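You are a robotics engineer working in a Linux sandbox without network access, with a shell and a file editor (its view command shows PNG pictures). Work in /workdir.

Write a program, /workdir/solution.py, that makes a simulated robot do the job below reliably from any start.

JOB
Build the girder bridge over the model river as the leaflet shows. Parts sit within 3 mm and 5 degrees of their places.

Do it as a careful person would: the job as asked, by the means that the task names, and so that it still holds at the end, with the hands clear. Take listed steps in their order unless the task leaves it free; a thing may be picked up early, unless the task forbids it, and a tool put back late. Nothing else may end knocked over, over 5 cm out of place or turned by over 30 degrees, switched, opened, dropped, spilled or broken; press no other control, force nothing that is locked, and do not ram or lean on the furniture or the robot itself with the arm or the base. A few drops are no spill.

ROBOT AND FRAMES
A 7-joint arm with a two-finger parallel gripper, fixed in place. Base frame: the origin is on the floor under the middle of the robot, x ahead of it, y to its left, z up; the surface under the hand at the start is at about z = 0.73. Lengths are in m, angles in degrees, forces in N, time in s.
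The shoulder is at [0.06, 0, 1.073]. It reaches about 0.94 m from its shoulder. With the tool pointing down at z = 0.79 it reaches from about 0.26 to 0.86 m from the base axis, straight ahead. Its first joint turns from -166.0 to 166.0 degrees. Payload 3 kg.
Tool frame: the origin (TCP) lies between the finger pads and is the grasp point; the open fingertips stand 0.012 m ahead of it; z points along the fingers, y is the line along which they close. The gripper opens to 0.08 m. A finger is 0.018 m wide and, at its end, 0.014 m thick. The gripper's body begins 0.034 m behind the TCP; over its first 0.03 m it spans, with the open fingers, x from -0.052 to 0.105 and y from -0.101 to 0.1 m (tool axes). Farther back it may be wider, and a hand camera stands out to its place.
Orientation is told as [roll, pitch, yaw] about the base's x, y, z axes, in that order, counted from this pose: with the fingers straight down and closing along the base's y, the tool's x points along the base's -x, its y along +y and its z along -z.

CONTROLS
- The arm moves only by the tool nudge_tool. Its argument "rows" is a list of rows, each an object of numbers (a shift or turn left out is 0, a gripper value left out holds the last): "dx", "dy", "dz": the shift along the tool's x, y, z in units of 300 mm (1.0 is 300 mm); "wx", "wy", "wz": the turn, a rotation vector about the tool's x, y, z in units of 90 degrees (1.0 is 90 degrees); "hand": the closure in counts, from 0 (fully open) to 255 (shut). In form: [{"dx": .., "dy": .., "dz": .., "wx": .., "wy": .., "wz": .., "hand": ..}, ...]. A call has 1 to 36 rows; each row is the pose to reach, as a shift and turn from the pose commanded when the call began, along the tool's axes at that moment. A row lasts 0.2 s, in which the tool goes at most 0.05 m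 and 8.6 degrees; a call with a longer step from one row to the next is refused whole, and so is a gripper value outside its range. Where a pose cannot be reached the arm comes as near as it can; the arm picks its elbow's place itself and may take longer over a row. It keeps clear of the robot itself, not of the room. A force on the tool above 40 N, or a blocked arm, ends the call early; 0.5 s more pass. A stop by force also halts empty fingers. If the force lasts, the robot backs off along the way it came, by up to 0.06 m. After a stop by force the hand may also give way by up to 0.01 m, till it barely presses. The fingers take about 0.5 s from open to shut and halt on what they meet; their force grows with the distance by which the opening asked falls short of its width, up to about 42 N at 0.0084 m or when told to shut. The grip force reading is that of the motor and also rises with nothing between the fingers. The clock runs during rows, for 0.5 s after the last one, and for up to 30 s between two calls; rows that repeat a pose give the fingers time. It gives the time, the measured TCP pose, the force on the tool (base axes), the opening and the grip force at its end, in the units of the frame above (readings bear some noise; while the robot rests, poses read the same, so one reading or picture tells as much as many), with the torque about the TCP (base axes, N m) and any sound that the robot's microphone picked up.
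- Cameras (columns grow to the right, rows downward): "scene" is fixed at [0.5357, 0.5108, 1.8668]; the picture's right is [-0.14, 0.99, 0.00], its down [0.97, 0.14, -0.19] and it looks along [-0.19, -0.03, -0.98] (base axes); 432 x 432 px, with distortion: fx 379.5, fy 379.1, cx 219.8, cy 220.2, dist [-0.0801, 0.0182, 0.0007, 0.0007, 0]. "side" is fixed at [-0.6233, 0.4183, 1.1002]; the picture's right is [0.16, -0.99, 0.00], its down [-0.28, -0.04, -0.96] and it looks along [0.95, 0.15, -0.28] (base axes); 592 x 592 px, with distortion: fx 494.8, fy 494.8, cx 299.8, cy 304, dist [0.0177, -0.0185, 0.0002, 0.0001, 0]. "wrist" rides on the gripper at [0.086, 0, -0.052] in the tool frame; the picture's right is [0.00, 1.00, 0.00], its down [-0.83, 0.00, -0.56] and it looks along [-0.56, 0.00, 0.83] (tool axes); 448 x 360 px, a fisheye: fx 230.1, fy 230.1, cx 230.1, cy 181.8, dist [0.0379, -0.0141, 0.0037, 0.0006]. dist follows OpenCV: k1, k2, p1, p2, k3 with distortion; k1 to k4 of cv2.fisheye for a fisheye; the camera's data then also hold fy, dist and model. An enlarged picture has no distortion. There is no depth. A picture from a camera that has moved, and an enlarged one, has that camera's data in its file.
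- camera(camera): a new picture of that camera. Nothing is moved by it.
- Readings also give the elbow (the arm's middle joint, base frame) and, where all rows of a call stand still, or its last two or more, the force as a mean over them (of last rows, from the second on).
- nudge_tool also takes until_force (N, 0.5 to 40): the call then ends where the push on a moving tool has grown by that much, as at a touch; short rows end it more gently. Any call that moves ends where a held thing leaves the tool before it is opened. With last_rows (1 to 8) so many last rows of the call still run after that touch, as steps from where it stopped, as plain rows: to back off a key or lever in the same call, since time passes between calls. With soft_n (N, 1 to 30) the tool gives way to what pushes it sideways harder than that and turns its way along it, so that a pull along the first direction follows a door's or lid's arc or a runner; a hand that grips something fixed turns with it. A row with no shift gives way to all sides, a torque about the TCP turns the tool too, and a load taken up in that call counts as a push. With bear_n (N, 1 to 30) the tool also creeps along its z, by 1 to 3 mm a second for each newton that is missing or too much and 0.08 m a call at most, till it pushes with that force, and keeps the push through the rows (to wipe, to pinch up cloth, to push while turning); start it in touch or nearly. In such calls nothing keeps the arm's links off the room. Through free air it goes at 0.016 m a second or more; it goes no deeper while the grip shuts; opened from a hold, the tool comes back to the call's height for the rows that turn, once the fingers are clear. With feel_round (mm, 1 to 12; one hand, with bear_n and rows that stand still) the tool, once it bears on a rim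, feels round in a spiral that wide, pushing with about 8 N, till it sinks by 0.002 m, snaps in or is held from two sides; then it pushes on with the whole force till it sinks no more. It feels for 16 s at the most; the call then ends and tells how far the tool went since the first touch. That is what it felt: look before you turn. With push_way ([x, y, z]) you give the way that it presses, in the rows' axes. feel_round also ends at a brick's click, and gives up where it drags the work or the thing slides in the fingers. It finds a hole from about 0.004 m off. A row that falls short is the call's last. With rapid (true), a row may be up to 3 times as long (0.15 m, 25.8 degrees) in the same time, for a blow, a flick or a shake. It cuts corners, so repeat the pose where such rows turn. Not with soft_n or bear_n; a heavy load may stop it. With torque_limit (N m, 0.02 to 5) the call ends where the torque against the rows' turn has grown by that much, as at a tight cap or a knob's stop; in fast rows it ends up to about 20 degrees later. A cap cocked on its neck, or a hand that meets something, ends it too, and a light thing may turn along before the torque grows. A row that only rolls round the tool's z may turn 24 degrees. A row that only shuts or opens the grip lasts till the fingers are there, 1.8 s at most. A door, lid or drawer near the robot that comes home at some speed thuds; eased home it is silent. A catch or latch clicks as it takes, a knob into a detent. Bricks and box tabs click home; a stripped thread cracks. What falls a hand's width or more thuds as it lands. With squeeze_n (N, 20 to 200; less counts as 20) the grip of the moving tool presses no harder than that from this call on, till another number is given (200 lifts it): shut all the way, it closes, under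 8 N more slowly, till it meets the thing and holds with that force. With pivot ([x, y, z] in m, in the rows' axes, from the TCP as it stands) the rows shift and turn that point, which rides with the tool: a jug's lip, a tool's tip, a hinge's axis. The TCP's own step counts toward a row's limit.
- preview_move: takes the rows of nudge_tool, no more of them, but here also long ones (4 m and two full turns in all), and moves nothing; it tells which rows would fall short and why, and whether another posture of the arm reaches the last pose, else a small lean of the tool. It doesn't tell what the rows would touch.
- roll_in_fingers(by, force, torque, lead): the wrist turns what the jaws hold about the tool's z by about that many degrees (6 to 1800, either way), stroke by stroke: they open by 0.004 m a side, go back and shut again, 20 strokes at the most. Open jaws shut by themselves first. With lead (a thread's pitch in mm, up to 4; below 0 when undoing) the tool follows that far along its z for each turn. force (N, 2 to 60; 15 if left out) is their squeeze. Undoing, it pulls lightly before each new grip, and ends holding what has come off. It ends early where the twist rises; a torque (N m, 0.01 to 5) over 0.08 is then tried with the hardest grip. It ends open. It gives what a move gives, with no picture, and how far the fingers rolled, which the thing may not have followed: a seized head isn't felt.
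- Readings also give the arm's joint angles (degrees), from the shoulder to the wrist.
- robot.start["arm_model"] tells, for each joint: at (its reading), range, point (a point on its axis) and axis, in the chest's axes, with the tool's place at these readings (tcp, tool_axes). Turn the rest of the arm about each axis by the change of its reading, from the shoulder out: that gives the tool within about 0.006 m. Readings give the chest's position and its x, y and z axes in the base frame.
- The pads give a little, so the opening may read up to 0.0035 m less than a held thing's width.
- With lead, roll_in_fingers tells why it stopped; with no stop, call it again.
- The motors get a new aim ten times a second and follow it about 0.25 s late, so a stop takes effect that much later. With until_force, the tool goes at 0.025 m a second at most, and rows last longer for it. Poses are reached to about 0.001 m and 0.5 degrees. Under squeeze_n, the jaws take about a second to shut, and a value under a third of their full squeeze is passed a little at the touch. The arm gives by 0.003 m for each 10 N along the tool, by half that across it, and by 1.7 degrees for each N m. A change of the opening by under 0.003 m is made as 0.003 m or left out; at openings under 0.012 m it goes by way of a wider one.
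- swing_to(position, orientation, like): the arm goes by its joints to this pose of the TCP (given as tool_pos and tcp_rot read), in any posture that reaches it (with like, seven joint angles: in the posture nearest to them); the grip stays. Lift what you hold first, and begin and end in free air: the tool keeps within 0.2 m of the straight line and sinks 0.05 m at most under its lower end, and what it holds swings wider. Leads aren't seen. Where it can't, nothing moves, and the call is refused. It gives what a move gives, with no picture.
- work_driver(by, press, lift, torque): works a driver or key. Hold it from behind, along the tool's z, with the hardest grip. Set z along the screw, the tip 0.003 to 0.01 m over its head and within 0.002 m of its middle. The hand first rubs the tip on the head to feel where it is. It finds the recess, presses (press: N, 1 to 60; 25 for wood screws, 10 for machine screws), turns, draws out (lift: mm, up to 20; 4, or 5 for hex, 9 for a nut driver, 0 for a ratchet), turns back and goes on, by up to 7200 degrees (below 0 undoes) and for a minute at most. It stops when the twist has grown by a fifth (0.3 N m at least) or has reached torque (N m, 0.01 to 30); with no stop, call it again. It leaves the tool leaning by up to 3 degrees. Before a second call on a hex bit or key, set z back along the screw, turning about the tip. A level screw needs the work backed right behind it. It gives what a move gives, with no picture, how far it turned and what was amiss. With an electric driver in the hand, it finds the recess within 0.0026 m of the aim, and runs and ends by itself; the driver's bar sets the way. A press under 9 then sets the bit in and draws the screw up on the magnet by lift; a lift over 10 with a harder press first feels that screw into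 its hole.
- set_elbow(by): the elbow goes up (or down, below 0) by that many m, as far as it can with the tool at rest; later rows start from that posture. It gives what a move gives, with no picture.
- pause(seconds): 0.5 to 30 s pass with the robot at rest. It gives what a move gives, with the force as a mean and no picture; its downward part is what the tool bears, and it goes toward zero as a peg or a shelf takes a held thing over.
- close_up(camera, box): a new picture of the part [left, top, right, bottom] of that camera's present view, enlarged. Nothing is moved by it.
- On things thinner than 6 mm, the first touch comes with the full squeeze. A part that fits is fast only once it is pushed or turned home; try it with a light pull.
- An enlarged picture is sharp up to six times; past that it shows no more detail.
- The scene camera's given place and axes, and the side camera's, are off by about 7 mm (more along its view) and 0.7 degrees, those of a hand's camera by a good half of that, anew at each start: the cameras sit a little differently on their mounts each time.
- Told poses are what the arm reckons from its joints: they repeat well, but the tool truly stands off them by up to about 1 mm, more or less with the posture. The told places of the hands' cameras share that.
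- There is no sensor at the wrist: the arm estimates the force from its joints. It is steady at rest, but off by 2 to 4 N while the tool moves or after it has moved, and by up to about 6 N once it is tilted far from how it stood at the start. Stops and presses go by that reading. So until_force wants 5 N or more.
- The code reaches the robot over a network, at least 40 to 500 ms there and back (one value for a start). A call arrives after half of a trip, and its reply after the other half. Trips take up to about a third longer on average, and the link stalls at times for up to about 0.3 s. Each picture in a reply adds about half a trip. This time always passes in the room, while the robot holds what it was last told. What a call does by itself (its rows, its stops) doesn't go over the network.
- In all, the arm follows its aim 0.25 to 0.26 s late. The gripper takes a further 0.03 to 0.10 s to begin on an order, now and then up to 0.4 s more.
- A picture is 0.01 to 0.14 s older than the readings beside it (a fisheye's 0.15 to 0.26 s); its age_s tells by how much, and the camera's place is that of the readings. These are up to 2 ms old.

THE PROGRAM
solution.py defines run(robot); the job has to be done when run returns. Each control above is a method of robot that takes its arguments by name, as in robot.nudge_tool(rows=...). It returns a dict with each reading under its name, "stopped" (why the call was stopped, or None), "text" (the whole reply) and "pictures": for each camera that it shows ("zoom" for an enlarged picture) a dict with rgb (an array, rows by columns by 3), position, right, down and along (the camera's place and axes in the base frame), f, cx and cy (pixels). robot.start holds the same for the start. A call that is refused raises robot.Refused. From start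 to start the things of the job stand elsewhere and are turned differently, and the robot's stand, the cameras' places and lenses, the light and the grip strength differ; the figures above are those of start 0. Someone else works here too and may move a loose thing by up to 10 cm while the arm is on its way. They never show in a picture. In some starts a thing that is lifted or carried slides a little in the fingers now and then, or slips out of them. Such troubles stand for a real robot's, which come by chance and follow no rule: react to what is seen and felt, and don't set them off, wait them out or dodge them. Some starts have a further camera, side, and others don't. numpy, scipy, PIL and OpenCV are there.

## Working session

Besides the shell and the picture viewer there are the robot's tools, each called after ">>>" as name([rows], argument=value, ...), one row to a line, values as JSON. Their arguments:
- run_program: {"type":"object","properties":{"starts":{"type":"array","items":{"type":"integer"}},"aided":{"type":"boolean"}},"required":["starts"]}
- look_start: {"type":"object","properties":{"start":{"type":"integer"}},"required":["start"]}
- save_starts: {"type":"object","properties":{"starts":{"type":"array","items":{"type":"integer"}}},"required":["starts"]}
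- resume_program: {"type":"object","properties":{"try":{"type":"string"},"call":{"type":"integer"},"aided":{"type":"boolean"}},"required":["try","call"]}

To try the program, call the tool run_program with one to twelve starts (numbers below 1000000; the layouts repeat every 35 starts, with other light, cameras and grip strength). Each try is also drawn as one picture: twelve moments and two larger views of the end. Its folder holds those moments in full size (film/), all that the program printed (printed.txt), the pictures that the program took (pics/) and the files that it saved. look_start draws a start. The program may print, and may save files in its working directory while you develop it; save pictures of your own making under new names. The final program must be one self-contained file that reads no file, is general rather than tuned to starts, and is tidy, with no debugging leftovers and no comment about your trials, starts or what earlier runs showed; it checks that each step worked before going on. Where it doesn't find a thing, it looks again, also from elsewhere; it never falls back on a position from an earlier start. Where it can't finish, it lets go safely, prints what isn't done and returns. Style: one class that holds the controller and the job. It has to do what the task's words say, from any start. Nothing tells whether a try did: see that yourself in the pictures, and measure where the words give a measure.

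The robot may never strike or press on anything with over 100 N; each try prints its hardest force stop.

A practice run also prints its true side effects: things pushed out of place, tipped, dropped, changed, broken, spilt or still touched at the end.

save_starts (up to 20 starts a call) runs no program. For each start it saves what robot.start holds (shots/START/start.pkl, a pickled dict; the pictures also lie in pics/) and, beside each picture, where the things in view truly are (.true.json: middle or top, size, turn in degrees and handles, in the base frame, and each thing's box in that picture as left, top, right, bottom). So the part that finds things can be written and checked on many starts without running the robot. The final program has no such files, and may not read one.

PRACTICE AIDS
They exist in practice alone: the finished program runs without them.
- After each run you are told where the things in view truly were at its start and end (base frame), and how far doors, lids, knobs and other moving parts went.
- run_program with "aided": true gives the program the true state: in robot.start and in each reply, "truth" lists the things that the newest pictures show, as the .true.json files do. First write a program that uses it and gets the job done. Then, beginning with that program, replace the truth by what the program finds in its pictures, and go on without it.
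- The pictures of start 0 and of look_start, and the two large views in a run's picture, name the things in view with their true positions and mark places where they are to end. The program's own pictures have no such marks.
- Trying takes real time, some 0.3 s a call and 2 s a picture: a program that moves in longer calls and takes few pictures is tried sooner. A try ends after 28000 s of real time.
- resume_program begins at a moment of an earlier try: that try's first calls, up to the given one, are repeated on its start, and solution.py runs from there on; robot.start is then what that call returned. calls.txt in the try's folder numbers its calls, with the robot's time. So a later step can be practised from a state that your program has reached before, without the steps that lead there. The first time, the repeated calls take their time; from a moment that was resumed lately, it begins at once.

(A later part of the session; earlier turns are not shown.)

```bash
cd /workdir && sed -n 1,330p src/e_main.py
```

```text
# ---------------------------------------------------------------- the job

def across(x, z):
    return shift(x, 0, z) @ turn(Z, 90)


# The leaflet's steps: each part with its place on the base and the depth to which it engages.
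STEPS = [Record(shape=shape, place=place, depth=depth) for shape, places, depth in (
    (PIER, [across(x, 15) for x in (-85, 85)], 9),
    (CAP, [across(x, 61) for x in (-85, 85)], 9),
    (GIRDER, [shift(0, y, 65) for y in (-30, 30)], 13),
    (BEAM, [across(x, 90) for x in (-96, 96, -32, 32)], 13),
    (TRACK, [shift(0, 0, 99)], 11),
    (RAILING, [shift(0, y, 100) for y in (-45, 45)], 10)) for place in places]
KINDS = (PIER, CAP, GIRDER, BEAM, TRACK, RAILING)
HALF_TURNS = (np.eye(4), turn(Z, 180))
HOLDERS = {GIRDER.name: shift(0, 116, 8), RAILING.name: shift(0, 74, 9)}

# Parts of the wrist camera's view.
WIDE, MIDDLE, NEAR = [30, 10, 430, 300], [110, 10, 350, 250], [70, 10, 390, 290]
# Doubts: shifts along and turns about three axes.
ON_TABLE = (20, 20, 0.5, 0.1, 0.1, 10)
LYING = (10, 10, 3, 4, 4, 10)
UNMOVED = (1.5, 1.5, 1, 0.7, 0.7, 0.7)

SAFE_LEVEL = TABLE + 75
TOPS = TABLE + np.array([0.4, 8.4, 15.4])
TOUCH = 7.0
MOST_TROUBLES = 14

# Ways for a part to lie: its roll, its pitch and the height of its lowest point over the table.
EVERYDAY_RESTS = [(0, 0, 6), (90, 0, 4), (12, 0, 1), (0, 12, 1)]
FALLEN_RESTS = [*product(range(0, 181, 30), (0, 15, -15, 40, -40), (2, 15)), (0, 90, 6), (0, 70, 4), (90, 70, 4)]
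PERCHED_RESTS = [*product(range(0, 181, 45), (0, 15, -15), range(30, 121, 15)),
                 *product(range(0, 181, 45), (35, -35, 60, -60), (15, 35, 60))]


def board_under(girder):
    """The board that holds a girder along its far side."""
    options = [levelled(girder) @ half @ shift(y=-116) for half in HALF_TURNS]
    return min(options, key=lambda pose: np.linalg.norm(pose[:3, 3] - SHOULDER))


def settled(shape, pose):
    """The pose of a part made level on the top that it seems to rest on, or None if it doesn't."""
    up = np.round(pose[2, :3])
    height = apply(pose, shape.middle)[2] - abs(up) @ (shape.high - shape.middle)
    level = min(TOPS, key=lambda top: abs(top - height))
    if abs(level - height) > 3.5 or unit(up) @ pose[2, :3] < np.cos(np.radians(3.5)) or abs(up).sum() != 1:
        return None
    middle = frame(apply(pose, shape.middle))
    return middle @ shift(z=level - height) @ turn(np.degrees(np.cross(pose[:3, :3] @ up, Z))) @ inv(middle) @ pose


def squared(pose, grasp):
    """A part's pose in the tool's frame once the jaws have squared and centred it."""
    pose = turn(np.degrees(np.cross(pose[:3, :3] @ np.round(grasp[:3, 1]), Y))) @ pose
    return shift(y=-apply(pose, grasp[:3, 3])[1]) @ pose


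class BridgeBuilder:
    """Moves the arm, keeps track of where everything is, and builds the bridge."""

    def __init__(self, robot):
        self.robot = robot
        self.offset = np.eye(4)
        self.note(robot.start)
        self.camera_on_hand = inv(self.tool) @ camera_of(robot.start['pictures']['wrist'])
        self.mount = np.eye(4)
        self.base = None
        self.boards, self.room_things = [], [(TABLE_TOP, shift(z=TABLE))]
        self.loose, self.built, self.pending = [], [], list(STEPS)
        self.held = None
        self.focus = self.tool
        self.failed_grasps = []

    # ------------------------------------------------------------ what is known

    def note(self, reply):
        axes = Rotation.from_euler('xyz', reply['tcp_rot'], degrees=True).as_matrix() @ TOOL_DOWN
        self.tool = frame(np.multiply(reply['tool_pos'], 1000), axes) @ self.offset
        self.opening = reply['width'] * 1000
        self.swivel = abs(reply['joint angles'][2])
        return reply

    def bridge(self):
        if self.base is None:
            return []
        return [(BASE, self.base)] + [(step.shape, self.base @ step.place) for step in self.built]

    def fixtures(self):
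        return self.bridge() + [(BOARD, pose) for pose in self.boards]

    def things(self, but=None):
        """Everything on the table, as (shape, pose) pairs."""
        return self.fixtures() + [(part.shape, part.pose) for part in without(self.loose, but)]

    def obstacles(self, but=None):
        return boxes_of(self.things(but) + self.room_things)

    def missing(self, shape, score=0.0):
        """How many parts of a kind are still needed, and not found with at least this score."""
        return (sum(step.shape is shape for step in self.pending)
                - sum(part.shape is shape and part.score >= score for part in self.loose))

    def missing_kinds(self):
        return [shape for shape in KINDS if self.missing(shape, 0.48) > 0]

    def load(self, tool):
        return [(self.held.shape, tool @ self.held.pose)] if self.held else []

    # ------------------------------------------------------------ moving

    def follow(self, poses, opening=None, **options):
        """Moves the tool through the poses; gives the reason if it was stopped."""
        stopped = None
        while poses and not stopped:
            rows, poses = rows_of(self.tool, poses[:24]), poses[24:]
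            if opening is not None:
                rows[0]['hand'] = float(np.clip(255 * (1 - opening / 80), 0, 255))
            stopped = self.note(self.robot.nudge_tool(rows=rows, **options))['stopped']
            if poses and np.any(np.greater(gap(self.tool, poses[0]), (49, 8.5))):
                poses = blend(self.tool, poses[0]) + poses[1:]
        if self.held and (self.opening < 2.5 or 'left the tool' in (stopped or '')):
            name, self.held, self.focus = self.held.shape.name, None, self.tool
            raise RuntimeError(f'the {name} has slipped from the fingers')
        return stopped

    def go(self, poses, opening=None):
        """A move through free air, which has to arrive."""
        stopped = self.follow(poses + poses[-1:], opening)
        if self.swivel > 30 and not stopped:
            self.note(self.robot.set_elbow(by=0.1))
        if not stopped and 3 < gap(self.tool, poses[-1])[0] < 30:
            stopped = self.follow(blend(self.tool, poses[-1], 15, 4) + poses[-1:])
        distance, angle = gap(self.tool, poses[-1])
        if stopped or distance > 5 or angle > 3:
            raise RuntimeError(stopped or 'the arm fell short of its aim')

    def feel_to(self, tool):
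        """A slow move that ends at a touch; gives the height that was left to go."""
        self.follow(blend(self.tool, tool, 10, 2), until_force=TOUCH)
        return self.tool[2, 3] - tool[2, 3]

    def lowest(self, tool):
        """The height of the lowest point of the hand and of what it holds."""
        centres, axes, halves = boxes_of([(make_hand(self.opening), tool)] + self.load(tool))
        return (centres[:, 2] - (abs(axes[:, 2]) * halves).sum(1)).min()

    def above(self, tool, level=SAFE_LEVEL):
        """The tool pose raised until nothing of the hand or its load is below the level."""
        return raised(tool, max(level - self.lowest(tool), 0))

    def headroom(self, tool, hand, obstacles):
        """How much the tool has to be raised to pass over the things, and what room it lacks even then."""
        margin = 12 + self.held.shape.high[0] / 10 if self.held else 0
        least = max((TABLE + 22 + margin if self.held else SAFE_LEVEL) - self.lowest(tool), 0)
        options = []
        for height in least + np.arange(0, 260, 8):
            pose = raised(tool, height)
            spare = room(hand, [pose], obstacles) - (8 if self.held else 15)
            if self.held:
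                spare = min(spare, clearance(boxes_of(self.load(pose)), obstacles).min() - margin)
            options.append((height, max(-spare, 0)))
            if spare >= 0:
                break
        return min(options, key=lambda option: option[0] / 40 + option[1])

    def travel(self, goal, opening=None):
        """Goes to a pose, or as little above it as the things allow, on a low way that clears them."""
        obstacles, hand = self.obstacles(), make_hand(round(max(self.opening, opening or 0)))
        routes = []
        for late in (0, 1, -1):
            poses = [self.tool] + blend(self.tool, goal, 32, 7.5, late)
            heights, lacks = np.array([self.headroom(pose, hand, obstacles) for pose in poses]).T
            routes.append((lacks.max() + lacks.mean(), poses, heights))
            if lacks.max() < 2:
                break
        _, poses, heights = min(routes, key=lambda route: route[0])
        rank = np.arange(len(poses))
        ramps = heights - 25 * np.maximum(abs(rank - rank[:, None]) - 1, 0)
        corners = [raised(pose, height) for pose, height in zip(poses, ramps.max(1))]
        corners = [self.tool, corners[0], *corners, raised(goal, heights[-1])]
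        self.go([pose for start, end in zip(corners, corners[1:]) for pose in blend(start, end)], opening)

    def reachable(self, tools):
        """Asks the arm whether it could pass through these poses in turn."""
        poses = [pose for start, end in zip([self.tool] + tools, tools) for pose in blend(start, end, 400, 60)]
        return not self.robot.preview_move(rows=rows_of(self.tool, poses)).get('would fall short')

    # ------------------------------------------------------------ looking

    def photograph(self, box):
        view = make_view(self.robot.close_up(camera='wrist', box=box)['pictures']['zoom'], self.mount)
        reading, self.tool = self.tool @ inv(self.offset), view.told @ inv(self.camera_on_hand)
        self.offset = inv(reading) @ self.tool
        view.hand = [(make_hand(self.opening, with_camera=False), self.tool)]
        return view

    def magnify(self, point):
        """A much enlarged picture of a point, from where the hand is."""
        lens, ray = self.robot.start['pictures']['wrist'], unit(apply(inv(self.tool @ self.camera_on_hand), point))
        pixel = (lens['cx'], lens['cy']) + lens['f'] * np.arccos(ray[2]) * unit(ray[:2])
        middle = np.clip(pixel, 65, np.subtract(lens['rgb'].shape[1::-1], 65)).astype(int)
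        return self.photograph([*(middle - 65).tolist(), *(middle + 65).tolist()])

    def look(self, target, distance, twist=0, lean=0, apart=0):
        """Pictures a point from above: by choice with this twist and lean, and this far from the last viewpoint."""
        obstacles, options = self.obstacles(), []
        for turned, leaned in product((0, 30, -30, 60, -60, 100, -100, 140, -140, 180), (0, 12, -12, 24, -24, 36, 48)):
            axes = tool_at(np.r_[target, twist + turned, 0, 21 - lean - leaned, 0])[:3, :3]
            tool = frame(target - axes @ (CAMERA + distance * unit(np.array([-0.385, 0, 1]))), axes)
            cramped = max(20 - room(make_hand(80), [tool], obstacles), 0) + max(SAFE_LEVEL - self.lowest(tool), 0)
            alike = max(apart - np.linalg.norm(apply(tool, CAMERA) - apply(self.tool, CAMERA)), 0)
            options.append((strain(tool) + cramped + alike / 15 + abs(turned) / 100 + abs(leaned) / 12, tool))
        for cost, tool in sorted(options, key=lambda option: option[0])[:8]:
            if cost < 25 and self.reachable([tool]):
                self.travel(tool, 80)
                return self.photograph(MIDDLE)
        raise RuntimeError('the camera cannot be brought to look there')

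    def look_twice(self, point, distance=400):
        target = np.r_[point[:2], TABLE]
        return [self.look(target, distance, lean=22), self.look(target, distance, apart=0.35 * distance)]

    def look_aside(self, tool, opening=None):
        """A close picture of the place of a grasp, from an angle that shows the flank of the part."""
        obstacles, hand = self.obstacles(), make_hand(80)
        sides = [self.above(backed(tool @ turn(X, angle), 85)) for angle in (28, -28)]
        self.travel(min(sides, key=lambda pose: strain(pose) - room(hand, [pose], obstacles) / 10), opening)
        return self.photograph(NEAR)

    def overlook(self, point, farthest):
        """A wide picture from high up, taken on the way from the shoulder to a point."""
        toward = (point - SHOULDER) * (1, 1, 0)
        spot = SHOULDER + unit(toward) * min(max(np.linalg.norm(toward) - 20, 400), farthest)
        self.travel(self.above(tool_at(np.r_[spot, 0, 0, 8, 0]), TABLE + 330), 80)
        return self.photograph(WIDE)

    def glances(self, view):
        """A picture, and then as many more to the left and the right as are asked for."""
        ahead = self.tool[:3, 3] - SHOULDER
        yield view
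        for angle in (0, 30, -30, 60, -60):
            yield self.overlook(SHOULDER + apply(turn(Z, angle), ahead), 450)

    def find_base(self, first):
        for view in self.glances(first):
            for found in detect([view], BASE, [shift(z=TABLE)], self.tool[:3, 3], 700, 5, doubt=(20, 20, 8, 1, 1, 10)):
                if found.score > (0.2 if self.built else 0.4):
                    halves = [levelled(found.pose) @ half for half in HALF_TURNS]
                    return min(halves, key=lambda pose: gap(pose, self.tool if self.base is None else self.base)[1])
        raise RuntimeError('the base is nowhere to be seen')

    def find_leaflet(self, view):
        """The leaflet, which leans away from the robot, or None."""
        for found in detect([view], LEAFLET, [shift(z=TABLE) @ LEAFLET_LEAN], self.tool[:3, 3], 800, 8,
                            doubt=(30, 30, 15, 0.5, 0.5, 10)):
            if found.score > 0.3 and found.pose[:2, 1] @ (found.pose[:3, 3] - SHOULDER)[:2] > 0:
                return levelled(found.pose) @ LEAFLET_LEAN
        return None

    def find_boards(self, first):
        """Finds the two boards by the girders that stand along their far sides."""
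        for view in self.glances(first):
            for girder in detect([view], GIRDER, [shift(z=TABLE + 8)], self.base[:3, 3], 600, 4, 6, LYING):
                board = board_under(girder.pose)
                if girder.score > 0.15 and all(gap(board, pose)[0] > 250 for pose in self.boards + [self.base]):
                    self.boards.append(board)
            if len(self.boards) >= 2:
                break
        self.boards = sorted(self.boards[:2], key=lambda pose: -heading(pose[:3, 3] - SHOULDER))

    def survey(self):
        """Finds the base, the leaflet, the boards, the wall and the parts."""
        size = len(self.robot.start['pictures']['scene']['rgb'])
        scene = make_view(self.robot.close_up(camera='scene', box=[0, 0, size, size])['pictures']['zoom'])
        leaflet = self.find_leaflet(scene)
        self.base = self.find_base(scene)
        overview = self.overlook(self.base[:3, 3], 600)
        self.base = self.find_base(overview)
        leaflet = self.find_leaflet(overview) if leaflet is None else leaflet
        if leaflet is not None:
            self.room_things.append((LEAFLET, fit(LEAFLET, leaflet, [overview], (15, 15, 1, 0.5, 0.5, 1.5), 15).pose))
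        self.calibrate(overview)
        self.find_boards(overview)
        surveyed = [self.survey_board(index) for index in range(len(self.boards))]
        kinds = self.missing_kinds()
        for views, centre in surveyed:
            self.take_stock(views, centre, 260, kinds, EVERYDAY_RESTS)

    def calibrate(self, overview):
        """Learns how the camera truly sits on the hand, from views of the base with the wrist turned."""
        views = [overview]
        for twist, lean in ((50, 15), (-45, -10), (-135, 20)):
            views.append(self.look(apply(self.base, BASE.middle), 250, twist, lean))
            for view in views:
                view.camera = view.told @ self.mount
            result = fit(BASE, levelled(self.base), views, ON_TABLE, 8, mount_doubt=(4, 4, 6, 0.5, 0.5, 0.5))
            self.base, self.mount = result.pose, result.mount
        if result.match < 0.3:
            raise RuntimeError('the base looks different from view to view')

    def survey_board(self, index):
        """Measures a board, what stands in its holders and the wall beside it; gives the pictures and their centre."""
        board = self.boards[index]
        centre = apply(board, np.array([0, -30, 0]))
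        views = self.look_twice(centre)
        for girder in detect(views, GIRDER, [shift(z=TABLE + 8)], apply(board, 116 * Y), 50, count=1)[:1]:
            board = board_under(girder.pose)
        board = self.boards[index] = fit(BOARD, board, views, (1, 1, 0.3, 0.1, 0.1, 0.3), 1.5).pose
        wall = find_wall(self.photograph(WIDE), board, np.sign(board[:3, 0] @ (board[:3, 3] - self.base[:3, 3])))
        if wall is not None:
            self.room_things.append((WALL, wall))
        self.take_stock(views, centre, 260)
        return views, centre

    def take_stock(self, views, centre, reach, kinds=(), rests=()):
        """Brings the list of loose parts up to date with pictures of the things around a centre."""
        fixtures, found = self.fixtures(), []
        for part in self.loose:
            again = best_fit(part.shape, [part.pose], views, UNMOVED, others=fixtures)
            found.append(again if np.linalg.norm(part.pose[:2, 3] - centre[:2]) < reach and again.count > 60 else part)
        for shape, board in product((GIRDER, RAILING), self.boards):
            part = best_fit(shape, [board @ HOLDERS[shape.name]], views, UNMOVED, others=fixtures)
            if part.score > 0.2 and part.count > 150:
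                part.score, part.merit = part.score + 0.3, part.merit + 0.05
                found.append(part)
        for shape in kinds:
            poses = [resting(shape, roll, pitch, TABLE + height) for roll, pitch, height in rests]
```

```bash
cd /workdir && sed -n 330,680p src/e_main.py
```

```text
            poses = [resting(shape, roll, pitch, TABLE + height) for roll, pitch, height in rests]
            found += detect(views, shape, poses, centre, reach, others=fixtures)
        if kinds and self.pending:
            step = self.pending[0]
            starts = [self.base @ step.place @ shift(x, 0, 3) for x in (0, 9, -9, 18, -18)]
            found.append(best_fit(step.shape, starts, views, LYING, (2, 5), others=fixtures))
        self.loose = []
        for part in sorted(found, key=lambda part: -part.merit):
            contact = clearance(boxes_of([(part.shape, part.pose)]), self.obstacles()).min()
            sunk = part.shape.name in HOLDERS and any(gap(part.pose, board @ HOLDERS[part.shape.name])[0] < 8
                                                      for board in self.boards)
            if part.score > 0.26 and self.missing(part.shape) > 0 and (sunk or -4.5 < contact < 5) and all(
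                    gap(part.pose, other.pose)[0] > 8 for other in self.loose if other.shape is part.shape):
                self.loose.append(part)

    def search(self, shape):
        """Looks for a part that is missing: where the hand last worked, then all over the table."""
        toward = self.base[:3, 3] - SHOULDER
        spots = [pose[:3, 3] for pose in [self.focus, *self.boards, self.base]]
        for spot in spots + [SHOULDER + apply(turn(Z, angle), toward) for angle in (25, -25, 55, -55)]:
            self.rescan(spot, 200)
            if any(part.shape is shape for part in self.loose):
                return
        raise RuntimeError(f'no {shape.name} is to be seen')

    def rescan(self, spot, reach):
        """Looks again at the things around a spot, where parts may have come to lie in any way."""
        views = self.look_twice(spot, 340)
        at_bridge = np.linalg.norm(spot[:2] - self.base[:2, 3]) < 240
        if at_bridge:
            self.inspect(views)
        self.take_stock(views, spot, reach)
        for rests in (EVERYDAY_RESTS, FALLEN_RESTS, PERCHED_RESTS)[:3 if at_bridge else 2]:
            self.take_stock(views, spot, reach, self.missing_kinds(), rests)

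    def check_base(self, views):
        """Measures where the base stands, by all that is built on it."""
        whole = assembly([(BASE, np.eye(4))] + [(step.shape, step.place) for step in self.built])
        result = fit(whole, levelled(self.base), views, ON_TABLE, 1.5, others=self.load(self.tool))
        if result.match > 0.3:
            self.base = result.pose
        return result.match > 0.3

    def sits_right(self, step, views):
        """Whether the pictures show a part in the place of this step; None if they don't show the place."""
        expected = self.base @ step.place
        others = [thing for thing in self.bridge() if gap(thing[1], expected)[0] > 1]
        steps = [(0, 0, 0), (0, 0, 4)] + [(x, 0, 2) for x in (6, -6, 12, -12, 18, -18)]
        result = best_fit(step.shape, [expected @ shift(*step) for step in steps], views, (2, 2, 2, 2, 2, 2),
                          axes=expected, others=others)
        if result.count < 60:
            return None
        errors = apply(result.pose, step.shape.vertices) - apply(expected, step.shape.vertices)
        return bool(np.linalg.norm(errors, axis=2).max() < 4.2 and np.linalg.norm(errors.mean((0, 1))) < 2.8
                    and result.match > (0.3 if result.colour > 0.3 else 0.5))

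    def inspect(self, views):
        """Checks the base and the parts that nothing covers; those that don't sit right are to be built in again."""
        if not self.check_base(views):
            self.base = self.find_base(self.overlook(self.base[:3, 3], 600))
            self.check_base(views)
        uppermost = max(self.built, key=lambda step: step.place[2, 3], default=None)
        for step in self.built:
            if (step.shape is uppermost.shape or step.shape is TRACK) and self.sits_right(step, views) is False:
                self.built = without(self.built, step)
        self.pending = [step for step in STEPS if all(step is not done for done in self.built)]
        if self.pending and self.sits_right(self.pending[0], views):
            self.built.append(self.pending.pop(0))

    # ------------------------------------------------------------ planning

    def plans(self, part, goals, options, extras=0):
        """Grasps, out of these options, that take a part from where it lies to one of the goals; the best first."""
        if not goals or not options:
            return []
        around, elsewhere = self.obstacles(), self.obstacles(part)
        grasp_costs, widths, poses = options
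        picks, drops = part.pose @ poses, np.array(goals)[:, None] @ poses
        turning = abs(twist_of(picks) - twist_of(self.tool)) + abs(twist_of(picks) - twist_of(drops))
        tried = sum(abs(picks - tool)[:, :3].dot([40, 40, 40, 1]).sum(1) < 20 for tool in self.failed_grasps)
        costs = grasp_costs + 3 * tried + strain(picks) + strain(drops) + turning / 600 + np.reshape(extras, (-1, 1))
        slack = shift(z=1.3 if part.shape is TRACK else 0)

        @cache
        def fingers_room(k):
            return max((min(room(make_hand(widths[k] + 2 * side), [picks[k], backed(picks[k], 30)], around), 0) - loss,
                        widths[k] + 2 * side) for side, loss in ((7, 0), (3.5, 0.3)) if widths[k] + 2 * side <= 80)

        plans, limit, tries = [], 25, 0
        for index in np.argsort(costs, axis=None):
            goal, k = divmod(index, len(poses))
            if costs[goal, k] > limit or tries > 800:
                break
            spare, opening = fingers_room(k)
            if spare > -3:
                drop, tries = slack @ drops[goal, k], tries + 1
                tight = min(room(make_hand(widths[k] + 6), [drop, backed(drop, 30)], elsewhere), 0)
                if tight > -3:
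                    plans.append(Record(cost=costs[goal, k] - spare - tight, part=part, goal=goals[goal], step=None,
                                        rough=False, grasp=poses[k], width=widths[k], opening=opening))
                    limit = min(limit, plans[-1].cost + 0.7)
        return sorted(plans, key=lambda plan: plan.cost)

    def berths(self, part, attitudes):
        """Free places on the boards where a part can be put down with one of these rolls and pitches."""
        shape, obstacles, places = part.shape, self.obstacles(part), []
        if shape.name in HOLDERS and attitudes == [(0, 0)]:
            poses = [board @ HOLDERS[shape.name] @ half for board in self.boards for half in HALF_TURNS]
            return [pose for pose in poses if all(gap(pose, other.pose)[0] > 20 for other in self.loose)]
        post = make_solid([block(25, 25, (11, 100))])
        spots = [board @ shift(x, y) for board in self.boards for x in (-70, 0, 70) for y in (-100, -50, 0)]
        spots.sort(key=lambda spot: gap(spot, part.pose)[0] / 20 + np.linalg.norm(spot[:3, 3] - SHOULDER) / 10
                   - clearance(boxes_of([(post, spot)]), obstacles, 80).min())
        for attitude in attitudes:
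            rest = resting(shape, *attitude, 8.4)
            poses = [spot @ turn(Z, angle) @ rest for spot in spots for angle in range(0, 360, 45)]
            places += [pose for pose in poses
                       if clearance(boxes_of([(shape, shift(z=12) @ pose)]), obstacles).min() > 11][:16]
        return places

    def plans_by_berth(self, part, goals, roll):
        """Grasps that put a part down where it can be taken to a goal: upright, or on its end if it has fallen."""
        berths = self.berths(part, [(0, 90), (0, -90)] if roll else [(0, 0)])
        lying, upright, onward = part.pose, grasps(part.shape, 0), []
        for part.pose in berths:
            onward.append(min((plan.cost for plan in self.plans(part, goals, upright)), default=np.inf))
        part.pose = lying
        return self.plans(part, berths, grasps(part.shape, roll), np.add(onward, 3))

    def plans_to_clear(self, part):
        """Grasps that merely take a part to a free place, as it lies."""
        roll, plans = roll_of(part.pose), []
        berths = self.berths(part, [(roll, 0)])
        for angle in range(int(round(roll / 15)) * 15 - 30, int(round(roll / 15)) * 15 + 31, 15):
            plans += self.plans(part, berths, grasps(part.shape, angle), 10 + abs(angle - roll) / 15)
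        for plan in plans:
            plan.rough = True
        return plans

    def plan_for(self, part, step):
        """The next transfer of a part on its way into the bridge, or None."""
        goals = [self.base @ step.place @ half for half in HALF_TURNS]
        roll = 0 if abs(part.pose[2, 0]) > 0.9 else 90 * round(roll_of(part.pose) / 90)
        plans = [] if roll else self.plans(part, goals, grasps(part.shape, 0))
        for plan in plans:
            plan.step = step
        if all(plan.cost > 8 for plan in plans):
            plans += self.plans_by_berth(part, goals, roll)
        if all(plan.cost > 18 for plan in plans):
            plans += self.plans_to_clear(part)
        for plan in sorted(plans, key=lambda plan: plan.cost + 8 * plan.rough)[:10]:
            pick, drop = part.pose @ plan.grasp, plan.goal @ plan.grasp
            if self.reachable([raised(pick, 80), pick, raised(pick, 100), raised(drop, 50), drop]):
                return plan
        return None

    # ------------------------------------------------------------ handling

    def locate(self, part, views):
        """Corrects a loose part's pose from close pictures; tells whether it is still there."""
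        shape, others = part.shape, self.things(part)
        steps = [(0, 0), (0, 3), (0, -3)] + [(x, 0) for x in (4.5, -4.5, 9, -9, 18, -18)]
        best = best_fit(shape, [part.pose @ shift(*step) for step in steps], views, LYING, others=others)
        if best.count < 100 or best.match < (0.35 if best.colour > 0.3 else 0.55):
            return False
        part.pose, level = best.pose, settled(shape, best.pose)
        if level is not None:
            result = fit(shape, level, views, (5, 5, 0.3, 0.1, 0.1, 5), 1.5, others=others)
            if result.support > 0.9 * best.support:
                part.pose = result.pose
        return True

    def approach(self, step):
        """Brings the open hand over a part for this step; gives the plan for it."""
        parts = sorted((part for part in self.loose if part.shape is step.shape),
                       key=lambda part: gap(part.pose, self.base @ step.place)[0] / 2000 - part.pose[2, 2])
        for part in parts:
            self.focus = part.pose
            for _ in range(4):
                plan, expected = self.plan_for(part, step), part.pose
                if plan is None:
                    break
                views = [self.look_aside(expected @ plan.grasp, plan.opening)]
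                self.travel(self.above(backed(expected @ plan.grasp, 55)))
                if not self.locate(part, views + [self.photograph(NEAR)]):
                    self.failed_grasps.append(expected @ plan.grasp)
                    raise RuntimeError(f'the {part.shape.name} is not where it was')
                if max(gap(expected, part.pose)) < 4:
                    return plan
        raise RuntimeError(f'there is no way to grip the {step.shape.name}')

    def pick(self, plan):
        part = plan.part
        tool = part.pose @ plan.grasp
        self.go(blend(self.tool, backed(tool, 45)))
        self.failed_grasps.append(tool)
        if self.feel_to(tool) > 2.5:
            raise RuntimeError(f'the fingers met something beside the {part.shape.name}')
        self.follow([self.tool] * 2, 0, squeeze_n=40)
        if self.opening < 2.5 or not (plan.rough or -4 < self.opening - plan.width < 2.5):
            raise RuntimeError(f'the fingers did not close on the {part.shape.name}')
        self.failed_grasps.pop()
        self.loose, pose = without(self.loose, part), inv(self.tool) @ part.pose
        self.held = Record(shape=part.shape, pose=pose if plan.rough else squared(pose, plan.grasp), rough=plan.rough,
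                           grip=plan.grasp[:3, 3], origin=part.pose)
        self.go(blend(self.tool, raised(self.tool, 22), 8))

    def check_hold(self, view):
        """Measures how the held part sits in the fingers, where it may have slid; tells whether it could."""
        held, views = self.held, [view]
        if held.shape is RAILING:
            near_end = RAILING.middle + X * RAILING.high * np.sign(held.pose[0, 0])
            views.append(self.magnify(apply(self.tool @ held.pose, near_end)))
        best = fit_held(held.shape, held.pose, self.tool, views)
        if best.match < 0.35:
            return False
        # The jaws centre what they hold, which shows where their middle truly is.
        aside = shift(y=apply(inv(self.tool) @ best.pose, held.grip)[1] * (abs(held.pose[1, 1]) > 0.99))
        self.tool, self.offset = self.tool @ aside, self.offset @ aside
        self.camera_on_hand = inv(aside) @ self.camera_on_hand
        held.pose = inv(self.tool) @ best.pose
        return True

    def let_go(self):
        """Opens the fingers as wide as there is room for, and draws them back."""
        obstacles, self.held, away = self.obstacles(), None, backed(self.tool, 55)
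        openings = [min(round(self.opening) + play, 80) for play in (7, 12, 20)]
        opening = max(openings, key=lambda width: min(room(make_hand(width), [self.tool], obstacles), 0) + width / 50)
        self.follow([self.tool] * 2, opening)
        self.go(blend(self.tool, away, 14))

    def build_in(self, step, goal):
        """Lowers the held part into its place, lets go, and checks that it sits right."""
        place, self.focus = inv(self.base) @ goal, goal

        def aim(height):
            return shift(z=height) @ self.base @ place @ inv(self.held.pose)

        def measure():
            view = self.photograph(NEAR)
            if not self.check_hold(view):
                raise RuntimeError(f'the {step.shape.name} cannot be made out in the fingers')
            return self.check_base([view])

        def seated(left):
            if left < 1.5:
                return True
            measure()
            distance, angle = gap(self.tool @ self.held.pose, self.base @ place)
            return distance < 3.6 and angle < 1.5

        self.travel(aim(step.depth + 10))
        if not measure():
            raise RuntimeError('the base is not where it was')
        for _ in range(4):
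            for _ in range(3):
                self.feel_to(aim(step.depth + 4))
                measure()
                distance, angle = gap(self.tool, aim(step.depth + 4))
                if distance < 1.5 and angle < 0.7:
                    break
            self.follow([aim(step.depth + 2)] * 2)
            if seated(self.feel_to(aim(0.6))):
                break
            self.go(blend(self.tool, shift(z=step.depth + 2) @ self.tool, 8))
        else:
            raise RuntimeError(f'the {step.shape.name} does not go home')
        tool = self.tool
        self.let_go()
        self.built.append(self.pending.pop(0))
        if not self.sits_right(step, [self.photograph(NEAR), self.look_aside(tool)]):
            raise RuntimeError(f'the {step.shape.name} does not seem to sit right')

    def set_down(self, goal):
        """Puts the held part down on a board: by sight as far as it shows, then by touch."""
        self.focus = goal
        self.travel(goal @ inv(self.held.pose))
        seen = not self.held.rough and self.check_hold(self.photograph(NEAR))
        tool = goal @ inv(self.held.pose)
        self.feel_to(shift(z=18) @ tool)
        self.feel_to(shift(z=-2 if seen else -12) @ tool)
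        part = Record(shape=self.held.shape, pose=self.tool @ self.held.pose, score=0.5, merit=0.1)
        self.let_go()
        self.loose.append(part)
        return seen

    def free_hand(self):
        """Puts down what the hand holds, opens it and takes it up, clear of everything."""
        if self.held:
            self.follow(blend(self.tool, raised(self.tool, 15), 8))
            part = Record(shape=self.held.shape, pose=self.tool @ self.held.pose)
            berths = self.berths(part, [(90 * round(roll_of(part.pose) / 90), 0)])
            plans = self.plans(part, berths, [np.zeros(1), [self.opening], inv(self.held.pose)[None]])
            self.set_down(plans[0].goal if plans else self.held.origin)
        elif self.opening > 2.5:
            self.follow([self.tool] * 2, self.opening + 7)
        self.follow(blend(self.tool, self.above(self.tool, TABLE + 170), 20))
        if strain(self.tool) > 1:
            self.follow(blend(self.tool, frame(0.2 * (SHOULDER - self.tool[:3, 3])) @ self.tool))

    def recover(self):
        """After a mishap: frees the hand and looks at the place where it happened."""
        spot, holding = self.focus[:3, 3], self.held is not None
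        self.free_hand()
        if holding:
            self.rescan(self.focus[:3, 3], 200)
        self.rescan(spot, 200)

    def advance(self):
        """Takes the next part one transfer nearer to its place."""
        step = self.pending[0]
        if not any(part.shape is step.shape for part in self.loose):
            return self.search(step.shape)
        plan = self.approach(step)
        self.pick(plan)
        if plan.step:
            self.build_in(step, plan.goal)
        elif not self.set_down(plan.goal):
            self.rescan(plan.goal[:3, 3], 200)
        if not self.pending:
            self.inspect(self.look_twice(self.base[:3, 3], 340))

    def build(self):
        action, troubles = self.advance, 0
        for _ in range(6 * len(STEPS)):
            try:
                action()
                action = self.advance
            except (RuntimeError, self.robot.Refused) as trouble:
                action, troubles = self.recover, troubles + 1
                print(f'Trouble: {trouble}.')
            if troubles > MOST_TROUBLES or (not self.pending and action == self.advance):
                break

    def run(self):
        for stage in (lambda: (self.survey(), self.build()), self.free_hand):
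            try:
                stage()
            except (RuntimeError, self.robot.Refused) as trouble:
                print(f'Stopped: {trouble}.')
        print('Not built in: ' + ', '.join(step.shape.name for step in self.pending) if self.pending
              else 'The bridge is built.')


def run(robot):
    BridgeBuilder(robot).run()
```

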